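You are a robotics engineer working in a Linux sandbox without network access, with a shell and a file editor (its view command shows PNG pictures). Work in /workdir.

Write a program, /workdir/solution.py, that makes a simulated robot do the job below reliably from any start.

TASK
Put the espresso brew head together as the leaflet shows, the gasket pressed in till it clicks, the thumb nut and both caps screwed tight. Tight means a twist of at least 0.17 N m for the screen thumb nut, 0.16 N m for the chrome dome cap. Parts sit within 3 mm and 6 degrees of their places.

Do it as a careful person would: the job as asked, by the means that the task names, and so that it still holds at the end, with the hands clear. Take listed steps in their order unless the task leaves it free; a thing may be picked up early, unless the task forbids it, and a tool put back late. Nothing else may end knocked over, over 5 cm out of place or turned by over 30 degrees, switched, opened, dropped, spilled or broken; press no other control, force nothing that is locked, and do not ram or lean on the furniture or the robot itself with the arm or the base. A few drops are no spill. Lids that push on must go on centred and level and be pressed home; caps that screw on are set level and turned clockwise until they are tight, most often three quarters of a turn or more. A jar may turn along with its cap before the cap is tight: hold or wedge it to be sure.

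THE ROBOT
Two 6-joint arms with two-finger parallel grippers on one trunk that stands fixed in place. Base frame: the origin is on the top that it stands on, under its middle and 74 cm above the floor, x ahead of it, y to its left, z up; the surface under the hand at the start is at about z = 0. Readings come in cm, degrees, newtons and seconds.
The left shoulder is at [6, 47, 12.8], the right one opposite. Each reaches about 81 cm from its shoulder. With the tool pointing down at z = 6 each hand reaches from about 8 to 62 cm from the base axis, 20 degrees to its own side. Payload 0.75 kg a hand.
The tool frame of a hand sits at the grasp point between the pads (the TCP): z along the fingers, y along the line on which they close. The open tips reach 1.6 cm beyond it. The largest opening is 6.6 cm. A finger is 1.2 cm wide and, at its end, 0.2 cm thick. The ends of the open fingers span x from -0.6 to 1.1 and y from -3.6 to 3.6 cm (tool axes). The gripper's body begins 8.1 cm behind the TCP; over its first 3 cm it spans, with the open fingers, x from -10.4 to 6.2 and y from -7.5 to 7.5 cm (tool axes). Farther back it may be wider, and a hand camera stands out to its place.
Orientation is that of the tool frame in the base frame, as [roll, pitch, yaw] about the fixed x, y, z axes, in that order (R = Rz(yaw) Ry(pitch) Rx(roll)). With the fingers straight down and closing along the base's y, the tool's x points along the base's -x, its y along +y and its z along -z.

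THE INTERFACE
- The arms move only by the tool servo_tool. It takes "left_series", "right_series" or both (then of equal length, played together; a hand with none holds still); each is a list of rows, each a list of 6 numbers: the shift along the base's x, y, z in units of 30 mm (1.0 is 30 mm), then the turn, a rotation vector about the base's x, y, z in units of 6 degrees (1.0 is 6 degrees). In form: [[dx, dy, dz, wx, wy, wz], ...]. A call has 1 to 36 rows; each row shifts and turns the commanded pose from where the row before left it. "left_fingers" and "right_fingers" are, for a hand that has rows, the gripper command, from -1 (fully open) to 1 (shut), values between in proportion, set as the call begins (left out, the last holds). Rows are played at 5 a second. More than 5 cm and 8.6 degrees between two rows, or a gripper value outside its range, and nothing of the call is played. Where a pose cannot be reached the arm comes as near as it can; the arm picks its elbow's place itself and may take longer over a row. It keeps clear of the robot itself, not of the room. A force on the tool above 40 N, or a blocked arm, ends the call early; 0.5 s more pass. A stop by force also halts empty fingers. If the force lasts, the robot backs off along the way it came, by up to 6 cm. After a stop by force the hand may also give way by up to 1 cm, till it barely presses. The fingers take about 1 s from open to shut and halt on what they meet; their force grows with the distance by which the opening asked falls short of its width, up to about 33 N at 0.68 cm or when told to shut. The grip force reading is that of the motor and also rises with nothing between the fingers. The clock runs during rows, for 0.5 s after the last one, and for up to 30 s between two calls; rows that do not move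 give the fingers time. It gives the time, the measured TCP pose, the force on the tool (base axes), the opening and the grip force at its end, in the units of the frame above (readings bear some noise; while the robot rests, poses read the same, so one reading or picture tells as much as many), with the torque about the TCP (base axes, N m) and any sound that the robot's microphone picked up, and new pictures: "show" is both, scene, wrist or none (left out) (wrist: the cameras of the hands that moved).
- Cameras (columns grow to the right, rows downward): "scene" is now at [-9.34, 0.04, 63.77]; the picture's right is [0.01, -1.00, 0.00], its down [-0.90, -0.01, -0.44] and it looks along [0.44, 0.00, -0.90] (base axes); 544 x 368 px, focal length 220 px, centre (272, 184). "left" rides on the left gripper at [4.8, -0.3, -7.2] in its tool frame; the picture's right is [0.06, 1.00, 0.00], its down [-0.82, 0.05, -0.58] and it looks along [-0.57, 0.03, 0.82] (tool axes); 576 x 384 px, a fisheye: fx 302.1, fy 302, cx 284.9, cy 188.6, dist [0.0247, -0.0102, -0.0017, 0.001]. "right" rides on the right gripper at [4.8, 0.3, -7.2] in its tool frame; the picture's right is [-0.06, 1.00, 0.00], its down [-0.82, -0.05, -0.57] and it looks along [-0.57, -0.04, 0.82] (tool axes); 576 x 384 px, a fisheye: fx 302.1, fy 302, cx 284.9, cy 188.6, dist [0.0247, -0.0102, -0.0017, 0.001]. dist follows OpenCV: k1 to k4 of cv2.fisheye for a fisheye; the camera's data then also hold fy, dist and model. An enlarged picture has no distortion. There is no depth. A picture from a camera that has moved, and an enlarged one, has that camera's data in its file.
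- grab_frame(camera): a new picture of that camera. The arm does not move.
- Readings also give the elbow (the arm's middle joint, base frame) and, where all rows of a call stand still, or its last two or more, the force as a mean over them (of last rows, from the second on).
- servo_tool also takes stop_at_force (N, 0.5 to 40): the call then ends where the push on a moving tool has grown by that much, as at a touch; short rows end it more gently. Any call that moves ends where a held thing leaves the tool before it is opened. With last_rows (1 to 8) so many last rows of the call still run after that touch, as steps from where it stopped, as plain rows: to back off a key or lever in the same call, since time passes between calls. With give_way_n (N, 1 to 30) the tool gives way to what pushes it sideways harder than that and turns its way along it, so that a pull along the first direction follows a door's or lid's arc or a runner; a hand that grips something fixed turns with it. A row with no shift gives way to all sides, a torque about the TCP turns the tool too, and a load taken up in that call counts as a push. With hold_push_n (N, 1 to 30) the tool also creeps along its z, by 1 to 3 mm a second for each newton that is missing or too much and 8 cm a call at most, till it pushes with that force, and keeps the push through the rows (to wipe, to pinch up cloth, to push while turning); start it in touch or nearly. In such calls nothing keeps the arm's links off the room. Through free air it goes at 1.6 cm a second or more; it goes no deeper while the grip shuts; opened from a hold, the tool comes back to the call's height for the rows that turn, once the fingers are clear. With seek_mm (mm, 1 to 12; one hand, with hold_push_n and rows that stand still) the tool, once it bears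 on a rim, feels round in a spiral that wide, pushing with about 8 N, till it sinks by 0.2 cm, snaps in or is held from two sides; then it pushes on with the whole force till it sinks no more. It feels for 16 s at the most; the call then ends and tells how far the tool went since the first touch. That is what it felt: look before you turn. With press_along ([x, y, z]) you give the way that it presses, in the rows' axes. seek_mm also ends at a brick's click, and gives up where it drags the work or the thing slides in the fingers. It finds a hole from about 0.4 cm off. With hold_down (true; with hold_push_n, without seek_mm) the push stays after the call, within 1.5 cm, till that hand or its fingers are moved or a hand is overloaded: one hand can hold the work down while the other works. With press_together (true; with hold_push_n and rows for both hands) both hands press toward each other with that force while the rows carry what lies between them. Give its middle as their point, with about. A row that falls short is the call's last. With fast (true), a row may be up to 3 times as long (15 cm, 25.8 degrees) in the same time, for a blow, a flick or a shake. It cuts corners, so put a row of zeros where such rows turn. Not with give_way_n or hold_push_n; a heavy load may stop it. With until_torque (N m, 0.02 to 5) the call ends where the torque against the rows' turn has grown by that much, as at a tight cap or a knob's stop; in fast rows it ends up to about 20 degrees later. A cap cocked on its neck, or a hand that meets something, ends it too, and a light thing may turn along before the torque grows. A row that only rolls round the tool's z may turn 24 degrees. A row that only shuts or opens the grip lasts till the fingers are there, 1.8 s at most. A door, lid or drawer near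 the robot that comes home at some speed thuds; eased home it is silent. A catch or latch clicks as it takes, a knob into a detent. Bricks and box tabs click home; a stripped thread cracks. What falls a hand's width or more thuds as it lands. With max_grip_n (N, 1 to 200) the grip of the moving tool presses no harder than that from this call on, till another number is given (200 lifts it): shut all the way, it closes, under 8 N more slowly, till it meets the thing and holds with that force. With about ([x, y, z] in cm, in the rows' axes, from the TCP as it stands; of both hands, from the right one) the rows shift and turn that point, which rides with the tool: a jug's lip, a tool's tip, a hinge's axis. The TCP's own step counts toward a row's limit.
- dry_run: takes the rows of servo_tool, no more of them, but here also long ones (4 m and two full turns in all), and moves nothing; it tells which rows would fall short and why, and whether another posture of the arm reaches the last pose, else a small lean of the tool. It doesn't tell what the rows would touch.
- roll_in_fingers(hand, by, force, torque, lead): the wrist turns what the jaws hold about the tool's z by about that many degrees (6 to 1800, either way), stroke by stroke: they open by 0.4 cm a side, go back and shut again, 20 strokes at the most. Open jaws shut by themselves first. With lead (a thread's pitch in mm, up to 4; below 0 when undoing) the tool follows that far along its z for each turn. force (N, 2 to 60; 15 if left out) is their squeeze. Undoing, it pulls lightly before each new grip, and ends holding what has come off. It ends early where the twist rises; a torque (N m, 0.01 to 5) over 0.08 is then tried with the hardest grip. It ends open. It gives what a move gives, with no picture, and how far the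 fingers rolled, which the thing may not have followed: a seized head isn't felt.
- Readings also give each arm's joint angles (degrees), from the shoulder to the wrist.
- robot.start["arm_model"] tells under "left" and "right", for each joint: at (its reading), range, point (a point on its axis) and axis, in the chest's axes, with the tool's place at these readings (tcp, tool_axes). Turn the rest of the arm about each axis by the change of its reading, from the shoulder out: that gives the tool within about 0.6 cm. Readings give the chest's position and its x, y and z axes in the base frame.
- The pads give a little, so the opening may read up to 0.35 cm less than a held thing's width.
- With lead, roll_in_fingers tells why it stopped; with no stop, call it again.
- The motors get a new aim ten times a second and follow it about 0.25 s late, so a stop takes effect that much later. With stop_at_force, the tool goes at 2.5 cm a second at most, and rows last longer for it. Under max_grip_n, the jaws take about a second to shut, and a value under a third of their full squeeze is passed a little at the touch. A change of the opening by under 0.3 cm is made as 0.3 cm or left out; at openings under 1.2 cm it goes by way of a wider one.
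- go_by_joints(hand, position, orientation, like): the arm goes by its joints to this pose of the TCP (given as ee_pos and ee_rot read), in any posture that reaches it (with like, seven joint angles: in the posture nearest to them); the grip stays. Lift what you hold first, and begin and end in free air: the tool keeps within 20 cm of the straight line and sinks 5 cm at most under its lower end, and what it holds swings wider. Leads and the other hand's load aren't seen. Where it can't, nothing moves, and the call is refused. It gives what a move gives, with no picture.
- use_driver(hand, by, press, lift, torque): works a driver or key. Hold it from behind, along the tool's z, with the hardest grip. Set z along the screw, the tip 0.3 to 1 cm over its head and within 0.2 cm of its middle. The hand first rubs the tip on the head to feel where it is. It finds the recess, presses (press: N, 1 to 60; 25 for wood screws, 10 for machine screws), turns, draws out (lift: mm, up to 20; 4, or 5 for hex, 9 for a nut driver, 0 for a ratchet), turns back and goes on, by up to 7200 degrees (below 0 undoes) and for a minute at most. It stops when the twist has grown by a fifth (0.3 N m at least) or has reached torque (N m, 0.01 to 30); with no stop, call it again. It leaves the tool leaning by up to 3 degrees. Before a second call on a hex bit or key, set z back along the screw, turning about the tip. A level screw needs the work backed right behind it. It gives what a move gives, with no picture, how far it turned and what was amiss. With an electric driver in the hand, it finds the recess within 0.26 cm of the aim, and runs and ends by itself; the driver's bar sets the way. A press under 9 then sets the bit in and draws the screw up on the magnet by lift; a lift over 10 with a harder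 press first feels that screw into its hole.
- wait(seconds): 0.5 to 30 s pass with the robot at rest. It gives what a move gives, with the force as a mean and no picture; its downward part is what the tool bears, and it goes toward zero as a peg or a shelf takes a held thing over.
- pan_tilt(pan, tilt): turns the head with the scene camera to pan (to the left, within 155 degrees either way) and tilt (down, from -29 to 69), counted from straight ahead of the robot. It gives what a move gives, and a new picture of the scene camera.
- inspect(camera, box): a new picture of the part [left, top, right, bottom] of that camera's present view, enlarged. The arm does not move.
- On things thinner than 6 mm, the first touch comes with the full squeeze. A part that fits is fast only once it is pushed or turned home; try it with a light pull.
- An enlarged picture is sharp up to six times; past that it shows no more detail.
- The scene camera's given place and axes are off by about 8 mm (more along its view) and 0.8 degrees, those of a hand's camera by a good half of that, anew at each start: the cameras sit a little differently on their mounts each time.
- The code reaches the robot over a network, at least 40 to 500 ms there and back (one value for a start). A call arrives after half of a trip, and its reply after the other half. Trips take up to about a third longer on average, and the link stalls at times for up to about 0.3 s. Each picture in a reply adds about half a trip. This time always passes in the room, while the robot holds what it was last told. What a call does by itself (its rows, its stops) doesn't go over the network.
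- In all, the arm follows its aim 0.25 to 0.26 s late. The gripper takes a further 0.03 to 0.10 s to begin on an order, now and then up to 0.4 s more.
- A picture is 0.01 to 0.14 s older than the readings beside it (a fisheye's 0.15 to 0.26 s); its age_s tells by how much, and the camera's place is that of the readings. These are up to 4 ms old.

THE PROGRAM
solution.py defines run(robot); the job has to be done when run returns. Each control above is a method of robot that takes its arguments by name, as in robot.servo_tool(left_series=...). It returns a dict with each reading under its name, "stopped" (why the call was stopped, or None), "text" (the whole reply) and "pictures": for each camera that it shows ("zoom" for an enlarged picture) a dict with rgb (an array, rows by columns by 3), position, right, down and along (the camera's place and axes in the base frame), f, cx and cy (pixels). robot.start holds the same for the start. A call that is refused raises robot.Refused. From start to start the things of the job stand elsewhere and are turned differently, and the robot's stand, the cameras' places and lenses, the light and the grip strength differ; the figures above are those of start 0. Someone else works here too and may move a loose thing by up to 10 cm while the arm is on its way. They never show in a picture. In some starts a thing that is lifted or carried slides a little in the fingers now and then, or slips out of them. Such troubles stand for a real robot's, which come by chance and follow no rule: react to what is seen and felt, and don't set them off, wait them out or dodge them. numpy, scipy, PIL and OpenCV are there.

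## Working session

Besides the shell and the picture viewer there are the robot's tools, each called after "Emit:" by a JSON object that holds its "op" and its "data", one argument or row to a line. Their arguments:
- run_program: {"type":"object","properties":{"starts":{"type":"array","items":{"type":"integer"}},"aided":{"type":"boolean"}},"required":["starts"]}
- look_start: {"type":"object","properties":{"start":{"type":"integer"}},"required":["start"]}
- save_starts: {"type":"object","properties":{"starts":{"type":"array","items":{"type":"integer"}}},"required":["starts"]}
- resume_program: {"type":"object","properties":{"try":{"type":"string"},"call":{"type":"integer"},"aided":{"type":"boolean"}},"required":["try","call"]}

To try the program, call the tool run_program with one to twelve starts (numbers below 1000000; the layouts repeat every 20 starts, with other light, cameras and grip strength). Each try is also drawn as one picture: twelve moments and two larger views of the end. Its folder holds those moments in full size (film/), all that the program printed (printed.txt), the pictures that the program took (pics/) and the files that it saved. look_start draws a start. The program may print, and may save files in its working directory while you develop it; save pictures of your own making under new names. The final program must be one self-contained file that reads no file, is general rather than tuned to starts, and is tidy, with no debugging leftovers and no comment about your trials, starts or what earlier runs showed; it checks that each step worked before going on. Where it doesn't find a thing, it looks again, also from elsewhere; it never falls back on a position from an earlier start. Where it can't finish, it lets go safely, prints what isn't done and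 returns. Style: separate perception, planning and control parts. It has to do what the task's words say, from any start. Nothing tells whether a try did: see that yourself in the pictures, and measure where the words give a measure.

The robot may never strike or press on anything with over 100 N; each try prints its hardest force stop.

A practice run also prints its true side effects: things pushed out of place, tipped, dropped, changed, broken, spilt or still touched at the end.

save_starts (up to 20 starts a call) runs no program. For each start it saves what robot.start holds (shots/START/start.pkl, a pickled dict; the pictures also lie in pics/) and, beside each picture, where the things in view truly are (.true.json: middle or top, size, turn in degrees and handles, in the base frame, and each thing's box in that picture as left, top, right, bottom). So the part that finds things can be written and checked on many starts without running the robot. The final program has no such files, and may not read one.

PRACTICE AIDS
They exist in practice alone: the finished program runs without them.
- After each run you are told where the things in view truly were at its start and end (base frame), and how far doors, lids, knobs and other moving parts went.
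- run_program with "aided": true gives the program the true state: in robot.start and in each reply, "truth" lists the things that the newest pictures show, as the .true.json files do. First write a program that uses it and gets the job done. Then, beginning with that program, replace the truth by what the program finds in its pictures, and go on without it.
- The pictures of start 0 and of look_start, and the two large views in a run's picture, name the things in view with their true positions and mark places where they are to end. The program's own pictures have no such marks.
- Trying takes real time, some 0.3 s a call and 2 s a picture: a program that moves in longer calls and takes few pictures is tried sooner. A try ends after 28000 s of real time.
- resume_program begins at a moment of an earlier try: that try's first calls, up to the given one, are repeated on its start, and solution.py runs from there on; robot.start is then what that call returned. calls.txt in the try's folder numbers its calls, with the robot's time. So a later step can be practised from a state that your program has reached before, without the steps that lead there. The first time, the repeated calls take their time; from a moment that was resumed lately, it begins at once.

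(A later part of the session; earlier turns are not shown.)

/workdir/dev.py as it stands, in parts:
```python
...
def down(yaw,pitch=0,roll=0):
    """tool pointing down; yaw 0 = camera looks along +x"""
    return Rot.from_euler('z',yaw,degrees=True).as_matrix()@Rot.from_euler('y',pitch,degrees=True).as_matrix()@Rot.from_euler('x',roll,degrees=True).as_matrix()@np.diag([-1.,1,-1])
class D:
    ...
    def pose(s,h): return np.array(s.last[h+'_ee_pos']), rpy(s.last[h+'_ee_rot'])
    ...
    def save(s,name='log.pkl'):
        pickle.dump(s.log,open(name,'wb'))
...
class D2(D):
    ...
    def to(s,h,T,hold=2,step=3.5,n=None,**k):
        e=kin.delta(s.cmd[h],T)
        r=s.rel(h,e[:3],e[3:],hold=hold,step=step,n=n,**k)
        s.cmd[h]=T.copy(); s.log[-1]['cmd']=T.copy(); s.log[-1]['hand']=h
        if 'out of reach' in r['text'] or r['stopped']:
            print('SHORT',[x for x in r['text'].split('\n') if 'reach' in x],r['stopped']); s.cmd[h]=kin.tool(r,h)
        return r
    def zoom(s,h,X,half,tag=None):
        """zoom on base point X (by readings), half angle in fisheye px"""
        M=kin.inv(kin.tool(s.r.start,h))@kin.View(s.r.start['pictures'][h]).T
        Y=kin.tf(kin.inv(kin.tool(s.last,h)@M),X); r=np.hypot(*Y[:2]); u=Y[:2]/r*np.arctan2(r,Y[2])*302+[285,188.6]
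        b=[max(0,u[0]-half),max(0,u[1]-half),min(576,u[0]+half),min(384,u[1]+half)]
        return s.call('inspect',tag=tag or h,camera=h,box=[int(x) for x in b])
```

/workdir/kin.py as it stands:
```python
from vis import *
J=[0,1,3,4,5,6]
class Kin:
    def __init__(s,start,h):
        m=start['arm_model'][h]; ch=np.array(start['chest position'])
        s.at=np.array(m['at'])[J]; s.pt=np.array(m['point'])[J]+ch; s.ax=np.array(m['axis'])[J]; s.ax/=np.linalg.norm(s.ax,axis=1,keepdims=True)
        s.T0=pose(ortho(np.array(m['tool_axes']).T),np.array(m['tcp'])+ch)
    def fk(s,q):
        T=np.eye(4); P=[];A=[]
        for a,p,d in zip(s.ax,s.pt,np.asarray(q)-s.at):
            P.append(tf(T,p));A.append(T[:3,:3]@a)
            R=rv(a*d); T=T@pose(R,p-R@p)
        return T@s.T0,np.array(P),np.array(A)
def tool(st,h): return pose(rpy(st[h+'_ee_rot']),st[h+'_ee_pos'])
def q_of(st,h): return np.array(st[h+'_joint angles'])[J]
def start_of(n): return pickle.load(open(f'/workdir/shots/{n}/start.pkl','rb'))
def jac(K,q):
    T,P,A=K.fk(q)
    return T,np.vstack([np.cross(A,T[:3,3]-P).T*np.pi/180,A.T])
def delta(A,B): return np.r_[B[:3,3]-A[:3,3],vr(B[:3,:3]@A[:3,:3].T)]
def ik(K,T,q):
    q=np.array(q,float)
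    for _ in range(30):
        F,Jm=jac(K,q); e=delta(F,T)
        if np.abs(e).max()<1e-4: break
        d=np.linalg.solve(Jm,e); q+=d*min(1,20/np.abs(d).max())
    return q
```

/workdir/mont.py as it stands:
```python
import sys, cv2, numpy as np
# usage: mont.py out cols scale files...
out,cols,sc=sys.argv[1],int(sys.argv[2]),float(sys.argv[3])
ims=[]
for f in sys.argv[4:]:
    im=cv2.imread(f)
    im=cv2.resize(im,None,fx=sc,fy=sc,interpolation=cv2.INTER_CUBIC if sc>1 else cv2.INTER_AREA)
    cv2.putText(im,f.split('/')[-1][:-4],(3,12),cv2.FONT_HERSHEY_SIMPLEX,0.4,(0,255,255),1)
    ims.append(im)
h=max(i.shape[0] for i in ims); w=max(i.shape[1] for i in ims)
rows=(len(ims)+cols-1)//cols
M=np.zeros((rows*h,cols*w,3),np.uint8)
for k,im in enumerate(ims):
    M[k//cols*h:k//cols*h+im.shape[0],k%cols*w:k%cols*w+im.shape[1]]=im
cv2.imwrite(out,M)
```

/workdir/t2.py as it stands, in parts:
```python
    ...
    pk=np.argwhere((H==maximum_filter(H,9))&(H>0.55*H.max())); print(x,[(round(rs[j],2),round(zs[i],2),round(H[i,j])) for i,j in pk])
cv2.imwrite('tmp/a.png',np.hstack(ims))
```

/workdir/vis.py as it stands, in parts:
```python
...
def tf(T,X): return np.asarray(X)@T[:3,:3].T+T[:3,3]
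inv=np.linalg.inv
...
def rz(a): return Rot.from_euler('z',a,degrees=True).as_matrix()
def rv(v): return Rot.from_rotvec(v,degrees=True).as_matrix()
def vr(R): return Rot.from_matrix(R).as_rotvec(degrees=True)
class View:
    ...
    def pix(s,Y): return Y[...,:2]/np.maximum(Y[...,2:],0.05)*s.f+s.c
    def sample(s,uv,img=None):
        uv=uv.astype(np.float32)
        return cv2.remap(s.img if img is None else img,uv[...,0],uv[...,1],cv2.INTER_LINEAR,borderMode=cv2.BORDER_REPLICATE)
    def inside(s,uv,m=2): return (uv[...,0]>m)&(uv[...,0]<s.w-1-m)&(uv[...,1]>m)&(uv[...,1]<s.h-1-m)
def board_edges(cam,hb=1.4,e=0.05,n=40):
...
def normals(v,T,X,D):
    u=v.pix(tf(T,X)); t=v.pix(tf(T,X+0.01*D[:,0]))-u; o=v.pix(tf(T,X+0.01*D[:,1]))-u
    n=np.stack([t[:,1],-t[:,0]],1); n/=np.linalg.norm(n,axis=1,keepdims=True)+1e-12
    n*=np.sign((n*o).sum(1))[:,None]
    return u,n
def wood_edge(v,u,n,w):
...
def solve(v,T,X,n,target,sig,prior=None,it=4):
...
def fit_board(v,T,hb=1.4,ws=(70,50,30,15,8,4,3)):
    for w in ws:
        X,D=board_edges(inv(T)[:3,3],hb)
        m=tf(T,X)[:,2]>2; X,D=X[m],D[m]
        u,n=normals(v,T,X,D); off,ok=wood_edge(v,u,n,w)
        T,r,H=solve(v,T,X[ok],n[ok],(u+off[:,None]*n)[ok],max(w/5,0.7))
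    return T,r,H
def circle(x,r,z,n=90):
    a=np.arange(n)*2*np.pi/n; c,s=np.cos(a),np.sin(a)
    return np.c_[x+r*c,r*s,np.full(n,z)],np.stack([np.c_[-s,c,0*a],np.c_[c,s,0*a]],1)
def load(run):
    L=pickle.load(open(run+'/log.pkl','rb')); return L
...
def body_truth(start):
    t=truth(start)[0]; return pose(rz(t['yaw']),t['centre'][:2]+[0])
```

```bash
cd /workdir; cat > t5.py <<'EOF'
from kin import *
np.set_printoptions(precision=2,suppress=True,linewidth=200)
for st in (0,14):
    L=load(f'runs/007_start{st}'); S=start_of(st); K={h:Kin(S,h) for h in('left','right')}
    for j in range(6):
        E=[]
        for l in L:
            if l['tag']==f'j{j}':
                q=q_of(l['state'],'left'); E.append(ik(K['left'],tool(l['state'],'left'),q)-ik(K['left'],l['cmd'],q))
        E=np.array(E); print(st,j,E[:,j],'others range',np.ptp(E,axis=0))
    for h in K:
        rows=[];prev=None
        for l in L:
            if l.get('hand')==h and 'cmd' in l:
                q=q_of(l['state'],h); qc=ik(K[h],l['cmd'],q); qm=ik(K[h],tool(l['state'],h),q)
                if prev is not None and l['args'][h+'_series'][-1]==[0]*6 and not l['tag']:
                    _,P,A=K[h].fk(q); rows.append((qm-qc,np.sign(qc-prev)*(abs(qc-prev)>3),np.hypot(*(P[4]-P[1])[:2])))
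                prev=qc
        E=np.array([r[0] for r in rows]);Sg=np.array([r[1] for r in rows])
        for j in range(6):
            a,b=E[Sg[:,j]>0,j],E[Sg[:,j]<0,j]
            print(st,h,j,'pos %.2f+-%.2f neg %.2f+-%.2f'%(a.mean(),a.std(),b.mean(),b.std()))
EOF
python3 t5.py
```

```text
0 0 [-0.54 -0.63 -0.61 -0.6  -0.41 -0.42 -0.48 -0.49 -0.37 -0.38 -0.41 -0.38 -0.59 -0.64 -0.59 -0.6  -0.58 -0.74] others range [0.36 0.11 0.26 0.01 0.18 0.35]
0 1 [-0.57 -0.94 -0.81 -0.89 -0.67 -0.46 -0.23  0.01  0.2   0.35  0.5   0.62  0.45  0.15  0.01 -0.18 -0.35 -0.56] others range [0.11 1.56 0.43 0.2  0.73 0.12]
0 2 [0.36 0.36 0.2  0.29 0.6  0.89 1.   0.64 0.79 1.01 1.01 0.71 0.55 0.53 0.32 0.59 0.66 0.45] others range [0.06 0.36 0.81 0.11 0.51 0.06]
0 3 [0.69 0.7  0.69 0.69 0.88 0.97 0.78 0.98 1.18 1.08 1.28 1.18 0.97 0.87 0.67 0.67 0.57 0.47] others range [0.07 0.18 0.36 0.81 0.4  0.15]
0 4 [ 0.1  -0.3   0.01 -0.48 -0.26 -0.05 -0.24 -0.06 -0.16  0.06  0.04  0.28 -0.04 -0.24 -0.3  -0.52 -0.76 -0.29] others range [0.07 0.2  0.29 0.46 1.05 0.07]
0 5 [-0.65 -0.78 -0.74 -0.99 -0.79 -0.6  -0.28 -0.5  -0.29 -0.09 -0.32 -0.13 -0.32 -0.53 -0.72 -0.71 -0.91 -0.58] others range [0.09 0.15 0.55 0.4  0.61 0.91]
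0 left 0 pos -0.95+-1.11 neg -0.74+-0.49
0 left 1 pos 0.19+-0.41 neg 0.62+-0.85
0 left 2 pos -0.94+-0.56 neg 0.04+-0.72
0 left 3 pos 0.36+-0.18 neg 0.84+-0.54
0 left 4 pos 1.10+-1.05 neg 1.76+-0.87
0 left 5 pos -1.09+-1.13 neg -0.14+-0.66
0 right 0 pos -0.52+-0.32 neg -0.28+-0.49
0 right 1 pos 0.17+-1.02 neg 0.70+-0.45
0 right 2 pos -1.28+-0.52 neg -1.69+-1.43
0 right 3 pos -0.12+-0.30 neg 0.95+-0.35
0 right 4 pos 2.50+-0.91 neg 2.69+-0.32
0 right 5 pos -0.64+-0.57 neg 0.49+-0.51
14 0 [-0.87 -0.8  -0.86 -0.93 -0.74 -0.55 -0.56 -0.52 -0.5  -0.52 -0.62 -0.56 -0.77 -0.96 -0.92 -0.71 -0.64 -0.77] others range [0.46 0.17 0.66 0.18 0.43 0.35]
14 1 [-0.49 -0.56 -0.59 -0.58 -0.37 -0.13  0.01  0.21  0.39  0.58  0.79  0.98  0.69  0.48  0.33  0.03 -0.14 -0.36] others range [0.34 1.57 0.43 0.2  0.46 0.36]
14 2 [-0.02 -0.28 -0.37 -0.15  0.05  0.26  0.48  0.55  0.26  0.15  0.34  0.49  0.31  0.25  0.17  0.26  0.46  0.2 ] others range [0.25 0.42 0.91 0.29 0.87 0.25]
14 3 [1.02 0.61 0.81 0.91 1.11 1.   1.2  1.09 1.29 1.18 1.38 1.09 0.89 0.69 0.9  0.7  0.98 0.78] others range [0.06 0.21 0.32 0.77 0.36 0.17]
14 4 [ 0.47  0.03 -0.03 -0.02  0.32  0.46  0.62  0.6   0.47  0.73  0.86  0.89  0.65  0.32  0.43  0.28  0.13  0.16] others range [0.06 0.14 0.42 0.39 0.92 0.06]
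14 5 [-0.73 -0.81 -0.91 -1.01 -0.8  -0.61 -0.41 -0.51 -0.31 -0.41 -0.2  -0.39 -0.6  -0.8  -0.6  -0.8  -0.5  -0.75] others range [0.11 0.13 0.16 0.18 0.69 0.81]
14 left 0 pos -0.59+-0.62 neg -0.97+-0.72
14 left 1 pos 0.08+-1.07 neg 0.15+-0.54
14 left 2 pos -1.05+-0.50 neg -1.08+-1.48
14 left 3 pos 0.15+-0.81 neg 1.23+-0.62
14 left 4 pos 2.03+-1.06 neg 2.12+-1.03
14 left 5 pos -1.09+-1.02 neg 0.04+-0.89
14 right 0 pos -0.88+-0.44 neg -0.26+-0.20
14 right 1 pos 0.40+-0.55 neg 0.30+-0.82
14 right 2 pos -1.20+-0.68 neg -1.20+-0.76
14 right 3 pos 0.62+-0.27 neg 1.24+-0.46
14 right 4 pos 1.76+-0.81 neg 2.21+-0.86
14 right 5 pos -1.35+-0.73 neg 0.19+-0.72
```

```bash
cd /workdir; cat > t6.py <<'EOF'
from kin import *
np.set_printoptions(precision=2,suppress=True,linewidth=200,formatter={'float':lambda x:'%5.2f'%x})
st=0
L=load(f'runs/007_start{st}'); S=start_of(st); K={h:Kin(S,h) for h in('left','right')}
h='left';prev=None;n=0
for l in L:
    if l.get('hand')==h and 'cmd' in l and not l['tag']:
        q=q_of(l['state'],h); qc=ik(K[h],l['cmd'],q); qm=ik(K[h],tool(l['state'],h),q)
        if prev is not None and l['args'][h+'_series'][-1]==[0]*6:
            print(delta(l['cmd'],tool(l['state'],h)),qm-qc,(qc-prev).round().astype(int),q.round().astype(int),l['state'][h+'_contact_force'])
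        prev=qc
EOF
python3 t6.py
```

```text
[-0.09  0.11  0.33  0.33  1.48 -0.37] [-0.12  0.56 -1.25 -0.03  2.17  0.62] [ 0  3  6  0 -8 -4] [  20   25   86   29   88 -130] [-0.7, 0.7, 1.2]
[ 0.12  0.45  0.11 -0.54  0.20 -0.00] [-0.57 -1.14  1.00  0.34 -0.39 -0.61] [ 60 -30  27 -34 -18 143] [ 79  -9 110  -4  75  16] [-0.3, 1.8, -2.7]
[-0.13  0.07  0.04  0.91  1.46  0.17] [-0.28  0.79 -1.12  0.77  1.86 -0.21] [-21  13 -22   1  12 -95] [ 58   6  86  -2  89 -79] [-1.1, 4.0, -1.5]
[-0.18  0.20  0.34  0.43  1.21 -0.50] [-0.09  0.17 -0.79 -0.54  1.85  0.61] [ 0  4  6  0 -8 -5] [  11   15  103   30   83 -130] [0.5, 1.0, 1.4]
[ 0.00  0.11 -0.12  0.01  2.32 -0.58] [-0.54  1.51 -1.18  0.45  2.23 -0.41] [  8 -12  10  -6 -10  12] [  19    0  107   25   82 -114] [3.9, -1.7, 0.5]
[-0.07  0.15  0.12 -0.40  0.30 -0.23] [-0.22 -0.53  0.21  0.41 -0.03 -0.45] [ 58 -19   2 -28   6 138] [ 77 -22 111  -3  86  24] [0.3, 1.3, -1.5]
[-0.08  0.11  0.37  0.52  1.50 -0.38] [-0.13  0.66 -1.44  0.11  2.37  0.46] [ 0  2  5  0 -6 -3] [  29   25   82   24   91 -121] [0.0, -0.1, 1.2]
[-0.02  0.02 -0.08  0.21  2.23 -0.71] [-0.48  1.46 -1.08  0.63  2.06 -0.61] [ -4 -34  30  -5 -10  26] [ 24 -11 108  20  87 -93] [2.6, -0.9, 0.7]
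[ 0.12  0.26 -0.04  0.07 -0.51  0.11] [-0.04 -0.51  0.83 -0.49 -0.45  0.06] [ 12  18 -30   2  15  86] [68 18 73  2 92 73] [-2.2, 4.1, -2.3]
[-0.07  0.20  0.41 -0.20  1.20 -0.53] [-0.56  0.27 -0.97 -0.35  2.16  0.22] [ 0  4  5  2 -8 -6] [   8   -6  128   36   71 -117] [-0.1, 0.8, 0.8]
[ 0.05  0.29  0.13  0.33  1.14 -0.63] [-1.81 -0.07 -0.40  2.10  1.43 -3.09] [ 57 -24  15 -32 -24  99] [ 63 -35 138   5  54 -16] [0.9, -1.5, 0.1]
[-0.30  0.36  0.00 -0.30  1.34 -0.40] [-1.48  0.19 -0.01  0.57  1.76 -1.34] [-52   2 -10  21  28 -67] [ 11 -32 129  24  83 -82] [-3.3, -0.2, -2.3]
[ 0.03  0.32  0.48 -0.31  1.11 -0.41] [-1.46  0.34 -1.17 -0.01  2.59 -0.71] [ 0  3  5  2 -6 -4] [  9 -26 141  32  63 -95] [0.8, 0.8, 1.7]
[-0.28  0.30  0.17  0.09  1.60  0.02] [-0.75  0.20 -0.28  0.33  1.79 -0.20] [ 12  13 -15  -8  13  -9] [ 22 -16 122  22  82 -99] [-2.4, -0.3, -1.2]
[ 0.14  0.25  0.54 -0.72  0.81 -0.54] [-4.01  0.68 -1.06  1.90  2.47 -3.71] [  3 -38  14   1   4  42] [ 22 -54 135  24  87 -60] [1.2, 0.1, 2.3]
[-0.02  0.15  0.32  0.77  1.48 -0.25] [-0.11  0.88 -1.75 -0.01  2.49  0.61] [ 0  1  4  0 -5 -2] [  28   30   72   21   97 -123] [0.6, -0.6, 1.3]
[-0.15  0.10 -0.57  1.47  2.39 -0.11] [-0.45  1.54 -0.94  1.09  2.00 -0.67] [ 27 -19  19 -21 -17  45] [ 55  10  88   2  85 -77] [2.7, -4.2, 0.8]
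[ 0.04 -0.03  0.09  0.09  1.35 -0.13] [-0.12  0.97 -0.79  0.13  1.15  0.29] [-43 -38  38  27   0  -9] [ 12 -28 126  27  84 -85] [2.3, -1.0, 0.7]
[-0.06  0.09  0.33  0.20  1.35 -0.36] [-0.21  0.41 -1.09 -0.12  2.09  0.38] [  0   5   8   2 -12  -6] [  22   14  105   28   71 -111] [0.3, -0.6, 1.4]
[-0.12  0.23 -0.66  1.15  2.24 -0.02] [-0.67  1.16 -0.18  1.16  1.36 -0.73] [ 32  -7  -1 -21  -4  36] [ 53   3  97   7  78 -69] [0.3, 0.5, -1.0]
[ 0.21  0.15  0.29  0.02  0.97 -0.41] [-1.18  1.01 -1.10  0.38  1.61 -1.06] [-32 -39  37  20   0  -9] [ 21 -36 133  26  78 -78] [2.1, -3.0, 0.7]
[-0.15  0.18  0.28  0.60  1.47 -0.20] [-0.14  0.48 -1.11 -0.09  2.17  0.57] [ 0  2  5  0 -6 -3] [  24   23   84   23   86 -124] [0.1, 0.8, 2.8]
[-0.13  0.20 -0.09 -0.33  0.99 -0.20] [-0.41 -0.36  0.76  1.02 -0.18 -0.65] [ 36   6  -9 -23  -7 125] [60 25 67  1 88  4] [-2.5, 4.6, -1.6]
[ 0.22  0.05  0.43 -0.70 -0.30 -0.30] [-0.91  0.17 -0.94  0.61  0.31 -1.14] [-46 -56  48   0   9   9] [ 14 -30 113   1  97  14] [2.6, -1.6, 1.7]
```

```bash
cd /workdir; cat > t7.py <<'EOF'
from kin import *
from scipy.optimize import least_squares
from scipy.sparse import lil_matrix
np.set_printoptions(precision=3,suppress=True,linewidth=200)
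HB=1.6
def any_edge(v,u,n,w):
    s=np.arange(-w-1,w+1.01,0.5)
    uv=u[:,None]+s[None,:,None]*n[:,None]; P=v.sample(uv)
    g=np.linalg.norm(P[:,2:]-P[:,:-2],axis=-1); s=s[1:-1]
    k=(g*np.exp(-0.5*(s/w)**2))[:,1:-1].argmax(1)+1; i=np.arange(len(u))
    a,b,c=g[i,k-1],g[i,k],g[i,k+1]
    ok=(b>8)&(b>=a)&(b>=c)&v.inside(uv).all(1)&(P.max(-1).min(1)>18)
    return s[k]+0.25*(a-c)/np.minimum(a-2*b+c,-1e-6),ok
D=[]
for run,st in (('006',0),('006',2),('007',0),('007',14)):
    B=body_truth(st)
    for l in load(f'runs/{run}_start{st}'):
        if l['name']!='inspect': continue
        v=View(l['reply']['pictures']['zoom']); h=l['tag']
        T,r,H=fit_board(v,inv(v.T)@B,HB,(110,80,50,30,15,8,4,3)); sd=np.sqrt(np.diag(inv(H)))
        if len(r)>60 and np.median(abs(r))<0.5 and sd[3:].max()<0.006: D.append(dict(v=v,T=T,h=h,st=st,run=run,state=l['state']))
print(len(D))
# x index, r, z
names=['rim_o','rim_i','p1_o','p1_i','p1_b','p2_o','p2_i','p2_b']; xi=[0,0,1,1,1,2,2,2]
m=np.array([-5.5,2.25,7.95, 3.56,5.62, 2.87,5.58, 1.16,7.1, 0.98,7.12, 1.56,6.3, 1.14,7.36, 0.76,7.36, 1.54,6.6, HB])
for it,w in enumerate((5,3,3,2)):
    obs=[]
    for k,d in enumerate(D):
        v,T=d['v'],d['T']; X,N=board_edges(inv(T)[:3,3],m[-1]); u,n=normals(v,T,X,N); off,ok=wood_edge(v,u,n,3); ok&=tf(T,X)[:,2]>2
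        o=[(-1,X[ok],n[ok],(u+off[:,None]*n)[ok])]
        for c in range(8):
            X,N=circle(m[xi[c]],m[3+2*c],m[4+2*c],40); u,n=normals(v,T,X,N); ww=max(1,round(w*v.f/tf(T,X)[:,2].mean()/40)); off,ok=any_edge(v,u,n,ww)
            o.append((c,N[ok,1],n[ok],(u+off[:,None]*n)[ok]))
        obs.append(o)
    def resk(k,m,d):
        T=pose(rv(d[3:]),d[:3])@D[k]['T']; r=[]
        for c,X,n,t in obs[k]:
            if c<0: X=X.copy(); X[X[:,2]>1,2]=m[-1]-0.05
            else: X=X*m[3+2*c]+[m[xi[c]],0,m[4+2*c]]
            r.append(((D[k]['v'].pix(tf(T,X))-t)*n).sum(1))
        return np.concatenate(r)
    for _ in range(4):
        S=np.zeros((len(m),len(m)));g=np.zeros(len(m));keep=[]
        for k in range(len(D)):
            r=resk(k,m,np.zeros(6)); Jm=np.array([(resk(k,m+1e-4*e,np.zeros(6))-r)/1e-4 for e in np.eye(len(m))]).T; Jd=np.array([(resk(k,m,1e-4*e)-r)/1e-4 for e in np.eye(6)]).T
            wt=1/(1+(r/0.7)**2); A=(Jd*wt[:,None]).T@Jd; Bm=(Jd*wt[:,None]).T@Jm; b=(Jd*wt[:,None]).T@r
            S+=(Jm*wt[:,None]).T@Jm-Bm.T@inv(A)@Bm; g+=(Jm*wt[:,None]).T@r-Bm.T@inv(A)@b; keep.append((A,Bm,b))
        dm=-np.linalg.solve(S,g); m=m+dm
        for k,(A,Bm,b) in enumerate(keep):
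            d=-inv(A)@(b+Bm@dm); D[k]['T']=pose(rv(d[3:]),d[:3])@D[k]['T']; D[k]['H']=A
    print(m, np.median(np.abs(np.concatenate([resk(k,m,np.zeros(6)) for k in range(len(D))]))))
pickle.dump(D,open('tmp/D.pkl','wb'))
EOF
time python3 t7.py
```

```text
55
[-5.495  2.247  7.958  3.553  5.654  2.857  5.628  1.154  7.143  0.984  7.163  1.561  6.345  1.131  7.357  0.794  7.362  1.538  6.582  1.637] 0.3697113115444484
[-5.491  2.254  7.965  3.551  5.655  2.851  5.626  1.153  7.139  0.984  7.163  1.56   6.346  1.12   7.339  0.807  7.348  1.535  6.561  1.632] 0.29394624891435833
[-5.491  2.258  7.969  3.547  5.654  2.845  5.619  1.153  7.142  0.985  7.166  1.558  6.351  1.106  7.322  0.817  7.331  1.531  6.544  1.627] 0.28118270038089355
[-5.488  2.263  7.97   3.541  5.624  2.841  5.589  1.151  7.123  0.984  7.148  1.557  6.331  1.097  7.283  0.82   7.295  1.527  6.515  1.592] 0.23259934295805426
real	0m9.438s
user	0m8.049s
sys	0m1.277s
```

```bash
cd /workdir; cat > t8.py <<'EOF'
from kin import *
ims=[]
B=body_truth(14)
for l in load('runs/007_start14'):
    if l['name']!='inspect': continue
    v=View(l['reply']['pictures']['zoom']); im=v.rgb[:,:,::-1].copy()
    T,r,H=fit_board(v,inv(v.T)@B,1.6,(110,80,50,30,15,8,4,3))
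    for TT,col in((inv(v.T)@B,(255,0,0)),(T,(0,0,255))):
        for X in (board_edges(inv(TT)[:3,3],1.6)[0],circle(-5.5,3.55,5.6)[0],circle(7.97,1.15,7.3,20)[0]):
            for u in v.pix(tf(TT,X)): cv2.circle(im,tuple(np.clip(u,-999,999).round().astype(int).tolist()),2,col,-1)
    cv2.putText(im,'%d %.2f %.4f'%(len(r),np.median(abs(r)),np.sqrt(np.diag(inv(H)))[3:].max()),(5,30),0,1,(0,255,255),2)
    ims.append(cv2.resize(im,None,fx=0.45,fy=0.45,interpolation=cv2.INTER_AREA))
ims=ims[::2][:18]
cv2.imwrite('tmp/a.png',np.vstack([np.hstack(ims[i*6:i*6+6]) for i in range(3)]))
EOF
python3 t8.py
```

```text
numpy/_core/fromnumeric.py:3860: RuntimeWarning: Mean of empty slice.
  return _methods._mean(a, axis=axis, dtype=dtype,
numpy/_core/_methods.py:144: RuntimeWarning: invalid value encountered in scalar divide
  ret = ret.dtype.type(ret / rcount)
```

View /workdir/tmp/a.png

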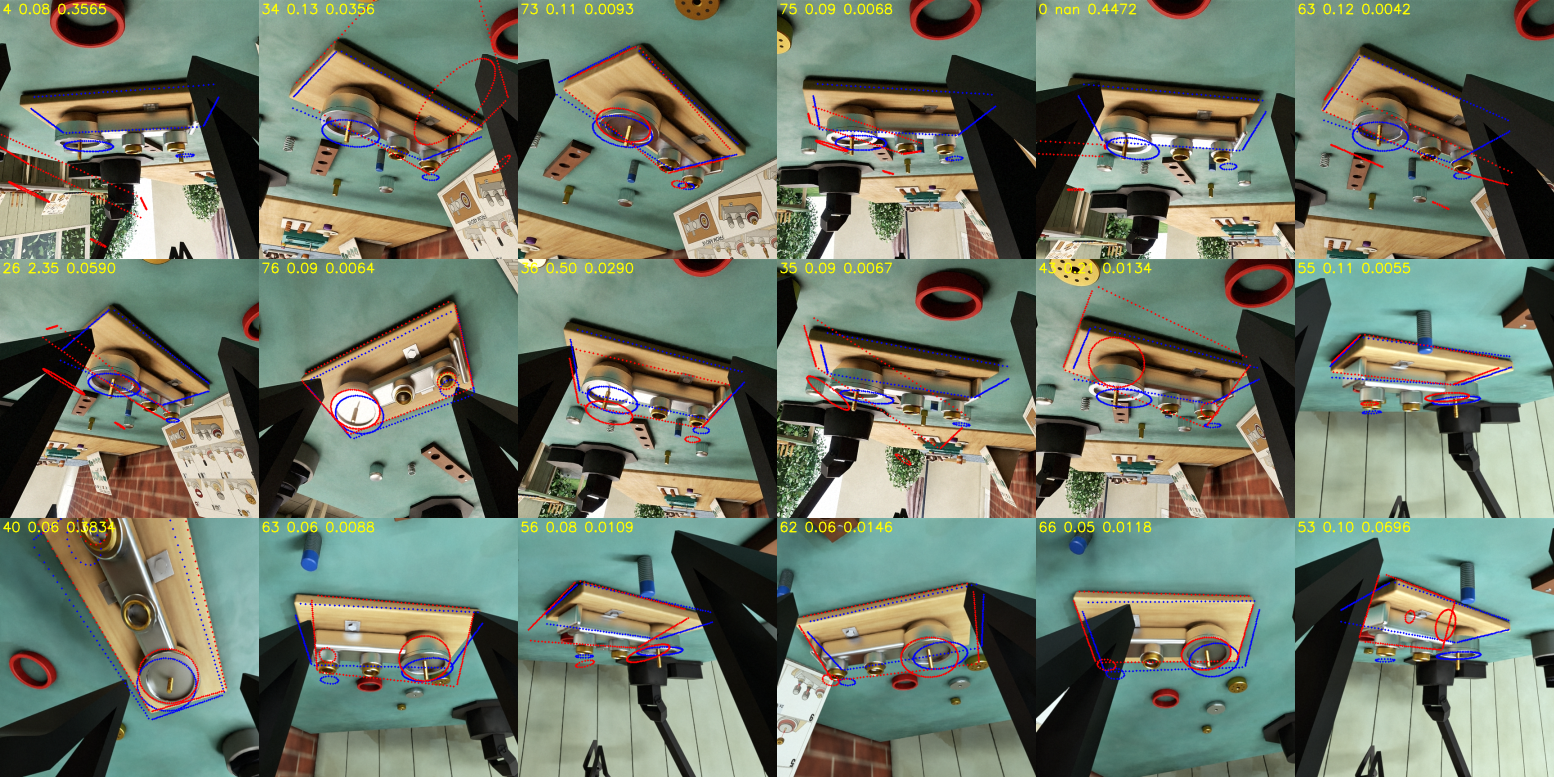

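```bash
cd /workdir; cat > t9.py <<'EOF'
from kin import *
from scipy.optimize import least_squares
np.set_printoptions(precision=2,suppress=True,linewidth=200,formatter={'float':lambda x:'%5.2f'%x})
D=pickle.load(open('tmp/D.pkl','rb'))
def model(K,q,x):
    T,P,A=K.fk(q); d=x[:6].copy()
    def lever(j,X): return np.cross(X-P[j],[0,0,-1])@A[j]
    d[1]+=x[12]*lever(1,P[2])/30+x[13]*lever(1,P[4])/50
    d[2]+=x[14]*lever(2,P[4])/30
    d[3]+=x[15]*lever(3,T[:3,3])/20
    d[4]+=x[16]*lever(4,T[:3,3])/20
    return K.fk(q+d)[0]@inv(T)
for st in (0,2,14):
  S=start_of(st)
  for h in('left','right'):
    K=Kin(S,h); DD=[d for d in D if d['st']==st and d['h']==h]; B=body_truth(st)
    if len(DD)<5: continue
    def errs(x):
        E=[]
        for d in DD:
            C=model(K,q_of(d['state'],h),x)@d['v'].T@pose(rv(x[9:12]),x[6:9])
            M=d['T']@inv(inv(C)@B@pose(rz(x[17]),[x[18],x[19],0])); E.append(np.r_[M[:3,3],vr(M[:3,:3])])
        return np.array(E)
    sig=np.r_[[4]*6,[0.4]*3,[0.5]*3,[1]*5,0.4,0.04,0.04]
    W=[np.linalg.cholesky(inv(inv(d['H'])*4+np.diag([0.03]*3+[0.1]*3)**2)).T for d in DD]
    s=least_squares(lambda x:np.r_[np.concatenate([w@e for w,e in zip(W,errs(x))]),x/sig],np.zeros(20),loss='soft_l1',f_scale=2)
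    print(st,h,len(DD),'dq',s.x[:6],'mount',s.x[6:12],'sag',s.x[12:17]); E=errs(s.x); print('  rms',E.std(0),'med',np.median(abs(E),0))
    if st==0 and h=='left': print(E)
EOF
python3 t9.py
```

```text
0 left 20 dq [-6.61 -17.24  8.91  5.55  0.22 -0.80] mount [-0.66 -2.27  3.56  1.13  0.83  0.78] sag [ 5.45  3.26  0.06  7.56  5.21]
  rms [ 5.41  6.01  2.38 10.90  3.31 17.97] med [ 1.05  0.47  0.13  0.60  1.96  0.31]
[[-1.53 -0.71 -0.37 -0.63  1.82  1.19]
 [ 1.35 -2.39 -1.80 -5.78 -2.90 -1.58]
 [ 1.24  0.51  0.11  0.56 -1.06  0.37]
 [-0.01 -0.28 -0.05 -0.23  0.11 -0.11]
 [ 0.09 -0.46 -0.04 -0.93  0.29 -0.23]
 [-0.14  0.09 -0.00  0.01  0.11  0.18]
 [ 0.16  0.14  0.02  0.58 -0.12 -0.22]
 [-0.32 -0.12 -0.01 -0.27  0.01  0.02]
 [-0.15 -0.07  0.04  0.10 -0.61 -0.24]
 [ 0.07  0.20  0.02  0.62 -0.10 -0.10]
 [ 0.53 -1.04  0.10 -0.85 -2.10 -0.00]
 [ 0.86 -1.19 -0.07 -1.19 -2.20  0.24]
 [-2.37  0.24  0.33  0.02  2.34  1.96]
 [ 0.15  0.35  0.15  0.42 -0.60 -0.12]
 [15.19 12.28 -7.65 30.05 -7.02 -46.73]
 [ 1.93 19.84  2.70 25.58  8.46 -30.53]
 [-2.16  0.49  0.51  0.42  2.24  2.10]
 [16.65 10.90 -6.71 26.72 -7.06 -52.85]
 [-2.58  0.16  0.62  0.25  2.80  3.14]
 [11.42 13.69 -3.18 23.65 -3.34 -43.93]]
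0 right 17 dq [-0.39  0.29  1.02 -0.62  0.72  1.61] mount [ 0.05 -0.61  0.46 -0.03 -0.57 -0.31] sag [ 1.08 -1.50 -0.20 -0.22 -0.25]
  rms [ 0.14  0.14  0.10  0.21  0.19  0.12] med [ 0.09  0.09  0.06  0.19  0.14  0.08]
2 right 12 dq [-1.34 -0.27  0.24  2.59  1.75  0.97] mount [ 0.13 -0.26  1.04  0.36 -0.24 -0.17] sag [ 0.37 -0.39 -0.46  0.42  0.63]
  rms [ 0.04  0.02  0.03  0.05  0.08  0.06] med [ 0.02  0.01  0.03  0.04  0.04  0.06]
```

```bash
cd /workdir; cat > solution.py <<'EOF'
import sys,os
sys.path.insert(0,'/workdir')
from dev import *
from kin import pose,tf,inv,ik,q_of
def run(robot):
    d=D2(robot)
    T=[t for t in robot.start['truth']]
    d.to('right',pose(down(90,-50),[27,-12,22]))
    for yaw in (0,-90,-45):
        d.to('left',pose(down(yaw),[27,2,22]),hold=3)
        d.zoom('right',[27,2,24],75,tag='finger')
    d.to('left',pose(down(0),[27,2,22]),hold=6,left_fingers=1)
    d.zoom('right',[27,2,22],40,tag='finger')
    d.to('left',pose(down(-90),[27,2,22]),hold=3)
    d.zoom('right',[27,2,22],40,tag='finger')
    d.to('left',pose(down(0),[25,40,25]),hold=3,left_fingers=-1)
    d.to('right',pose(down(0),[25,-40,25]),hold=3)
    for t in T:
        if t['name'] in('brew head body','leaflet'): continue
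        c=np.array(t['centre']); h='left' if c[1]>0 else 'right'; sg=1 if h=='left' else -1
        sh=np.array([6,47*sg,12.8]); az=np.degrees(np.arctan2(*(c-sh)[1::-1]))
        if np.hypot(*(c-sh)[:2])>52: continue
        top=2*c[2]
        for pitch,back,z in((0,0,top+5),(0,0,top+0.6),(-42,2,top+1.2)):
            R=down(az,pitch); f=np.array([np.cos(np.radians(az)),np.sin(np.radians(az)),0])
            p=c*[1,1,0]-back*f+[0,0,max(z,3.6)]
            if z>top+4: d.to(h,pose(R,p*[1,1,0]+[0,0,15]),hold=0)
            d.to(h,pose(R,p),hold=3)
            d.zoom(h,c,np.clip(302*(t['size'][0]/2+t['size'][2]/4+1.3)/np.linalg.norm(c-p+7*R[:,2]-4.8*R[:,0]),50,170),tag=t['name'])
        d.to(h,pose(down(az),p*[1,1,0]+[0,0,15]),hold=0)
    d.save()
EOF
```

```text
(no output)
```

Emit:
{"op": "run_program", "data": {
  "starts": [14],
  "aided": true
}}

```text
start 14: the program ran to its end; ended at 135 s after 85 calls; force stops 0; side effects: none; picture: runs/008_start14/film.png
truly, at the start (base frame, cm): brew head body middle [28.5, -1.5, 4.1], turned -19.0 degrees; brass diffuser middle [20.3, 17.5, 0.8], turned -2.0 degrees; shower screen middle [26.5, 25.4, 0.6], turned -129.0 degrees; brass valve pin middle [27.9, -40.2, 2.0], turned -171.0 degrees; valve spring middle [15.8, -21.3, 1.2], turned 52.0 degrees; blue jet filter middle [32.3, -17.8, 2.0], turned 111.0 degrees; group gasket middle [35.7, 17.1, 0.8], turned -110.0 degrees; screen thumb nut middle [31.0, 35.6, 0.7], turned 44.0 degrees; chrome dome cap middle [37.9, -32.0, 1.7], turned 7.0 degrees; chrome dome cap middle [9.3, -15.9, 1.7], turned 62.0 degrees; leaflet middle [58.8, -13.0, 13.3], turned -84.0 degrees
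truly, at the end (base frame, cm): brew head body middle [28.5, -1.5, 4.1], turned -19.0 degrees; brass diffuser middle [20.3, 17.5, 0.8], turned -2.0 degrees; shower screen middle [26.5, 25.4, 0.6], turned -129.0 degrees; brass valve pin middle [27.9, -40.2, 2.0], turned -171.0 degrees; valve spring middle [15.8, -21.3, 1.2], turned 52.0 degrees; blue jet filter middle [32.3, -17.8, 2.0], turned 111.0 degrees; group gasket middle [26.1, 16.4, 0.8], turned -110.0 degrees; screen thumb nut middle [31.0, 35.6, 0.7], turned 44.0 degrees; chrome dome cap middle [37.9, -32.0, 1.7], turned 7.0 degrees; chrome dome cap middle [9.3, -15.9, 1.7], turned 62.0 degrees
SHORT ["left hand out of reach, approached as far as the arm can: row 6 (row 6: the arm can't take that pose from this posture; short by 0.3 cm and 5.0 degrees)"] None
SHORT ["right hand out of reach, approached as far as the arm can: row 6 (row 6: the arm would meet the robot's body; short by 0.2 cm and 4.0 degrees)"] None
```

```bash
cd /workdir; cd runs/008_start14/pics; python3 /workdir/mont.py /workdir/tmp/a.png 3 0.85 $(ls *zoom.png | head -5); python3 /workdir/mont.py /workdir/tmp/b.png 6 0.47 $(ls *zoom.png | tail -n +6)
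```

```text
(no output)
```

View /workdir/tmp/a.png

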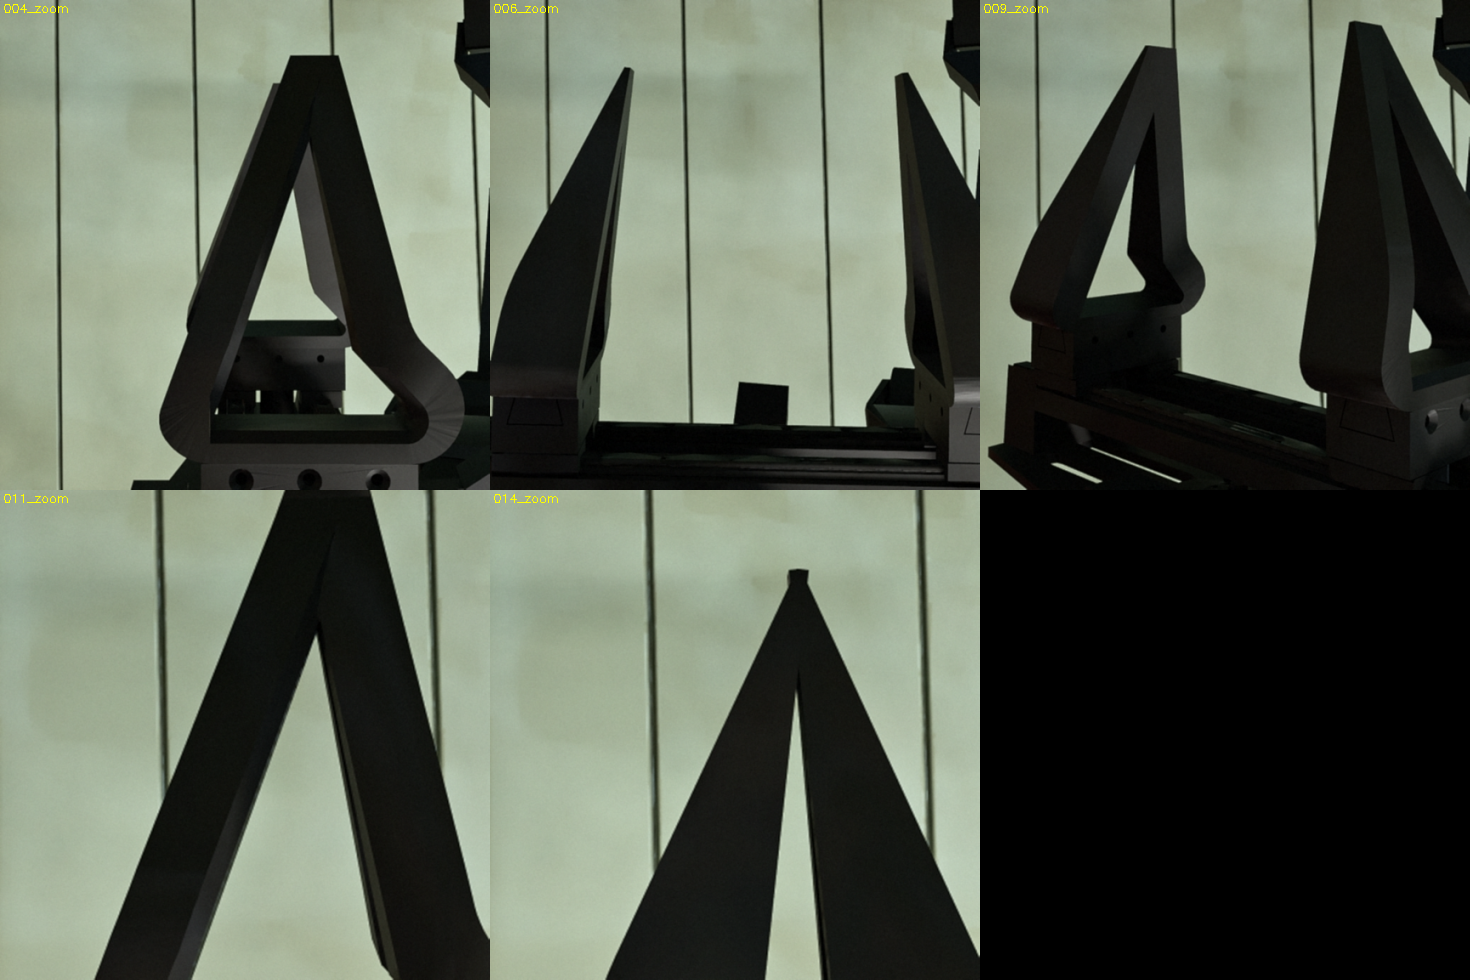

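View /workdir/tmp/b.png

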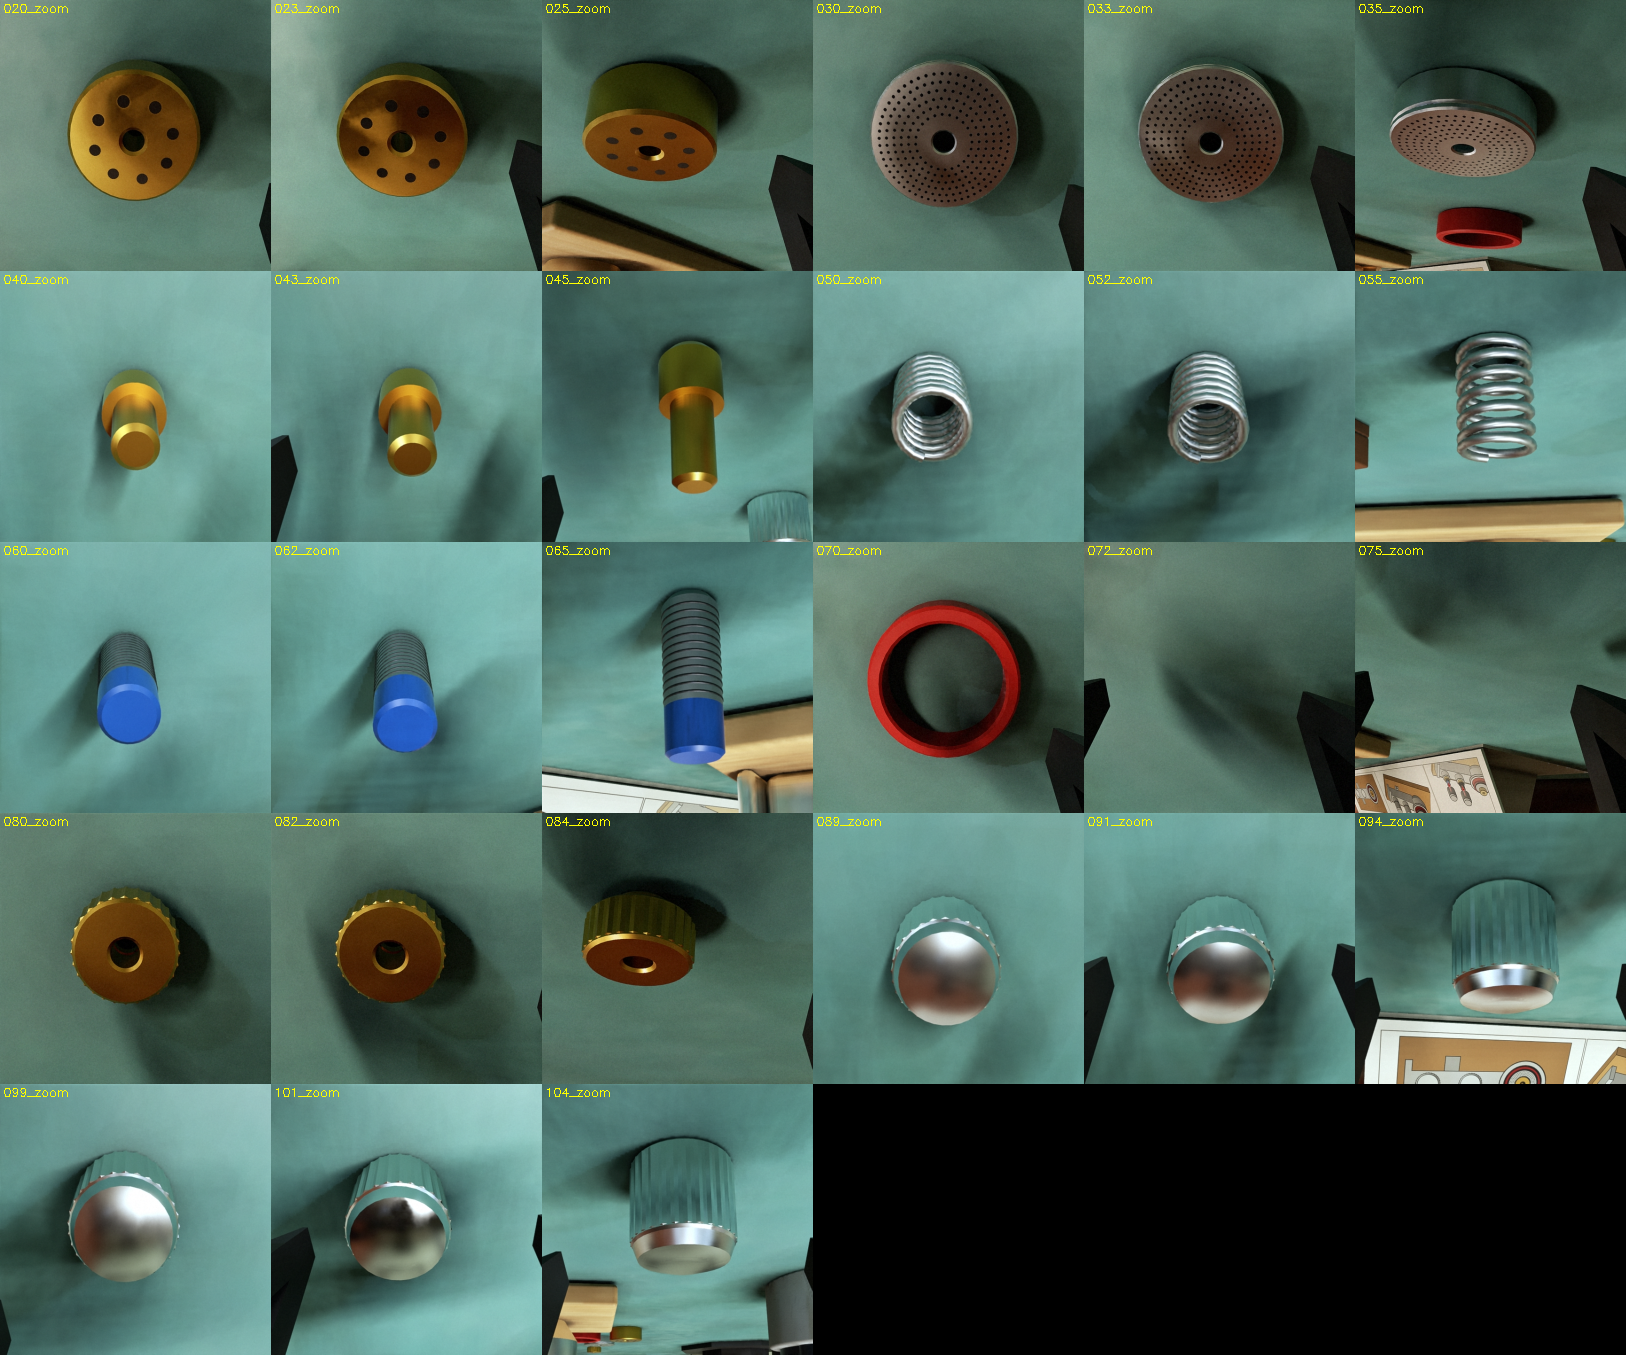

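```bash
cd /workdir; cat > t10.py <<'EOF'
from kin import *
np.set_printoptions(precision=2,suppress=True,linewidth=200)
L=[l for l in load('runs/008_start14') if l['name']=='inspect']
def bp(l,px,ax,val):
    v=View(l['reply']['pictures']['zoom']); T=inv(tool(l['state'],'left'))@v.T
    for u in px:
        d=T[:3,:3]@np.r_[(np.array(u)/0.85-v.c)/v.f,1]; o=T[:3,3]; print(u,o+d*(val-o[ax])/d[ax])
    print('cam',T[:3,3])
bp(L[0],[(290,55),(339,56),(160,410),(410,318),(465,410),(309,145),(311,457)],1,-3.5)
bp(L[1],[(135,67),(143,69),(405,75),(418,72),(115,355),(418,355),(30,265),(110,422)],0,0)
bp(L[4],[(298,80),(318,80),(308,175),(275,490),(338,490),(115,490),(490,468)],0,0)
v=View(start_of(14)['pictures']['left']); print(inv(tool(start_of(14),'left'))@v.T)
ims=[]
for st,h in((14,'left'),(14,'right')):
    l=[l for l in load('runs/007_start14') if l['name']=='inspect' and l['tag']==h][0]
    im=l['reply']['pictures']['zoom']['rgb'][:,:,::-1]
    ims.append((255*(im/255.)**0.5).astype(np.uint8))
im=cv2.imread('runs/005_start0/pics/044_zoom.png');ims.append((255*(im/255.)**0.5).astype(np.uint8))
cv2.imwrite('tmp/a.png',np.hstack(ims))
EOF
python3 t10.py
```

```text
(290, 55) [ 0.77 -3.5   1.96]
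(339, 56) [ 1.77 -3.5   1.87]
(160, 410) [-2.3  -3.5  -5.06]
(410, 318) [ 2.82 -3.5  -3.53]
(465, 410) [ 3.77 -3.5  -5.38]
(309, 145) [ 1.03 -3.5   0.07]
(311, 457) [ 0.66 -3.5  -6.13]
cam [ -0.32 -22.46  -1.22]
(135, 67) [0.   2.6  2.39]
(143, 69) [0.   2.41 2.33]
(405, 75) [ 0.   -3.97  1.92]
(418, 72) [ 0.   -4.29  1.98]
(115, 355) [ 0.    3.28 -4.52]
(418, 355) [ 0.   -3.91 -4.76]
(30, 265) [ 0.    5.28 -2.33]
(110, 422) [ 0.    3.43 -6.08]
cam [-22.38  -0.05  -1.15]
(298, 80) [ 0.   -0.74  2.21]
(318, 80) [ 0.   -0.99  2.2 ]
(308, 175) [ 0.   -0.81  1.02]
(275, 490) [ 0.   -0.24 -2.8 ]
(338, 490) [ 0.   -1.   -2.83]
(115, 490) [ 0.    1.71 -2.73]
(490, 468) [ 0.   -2.86 -2.63]
cam [-22.39  -0.31  -1.06]
[[ 0.06 -0.82 -0.57  4.76]
 [ 1.    0.05  0.03 -0.32]
 [ 0.   -0.57  0.82 -7.15]
 [ 0.    0.    0.    1.  ]]
```

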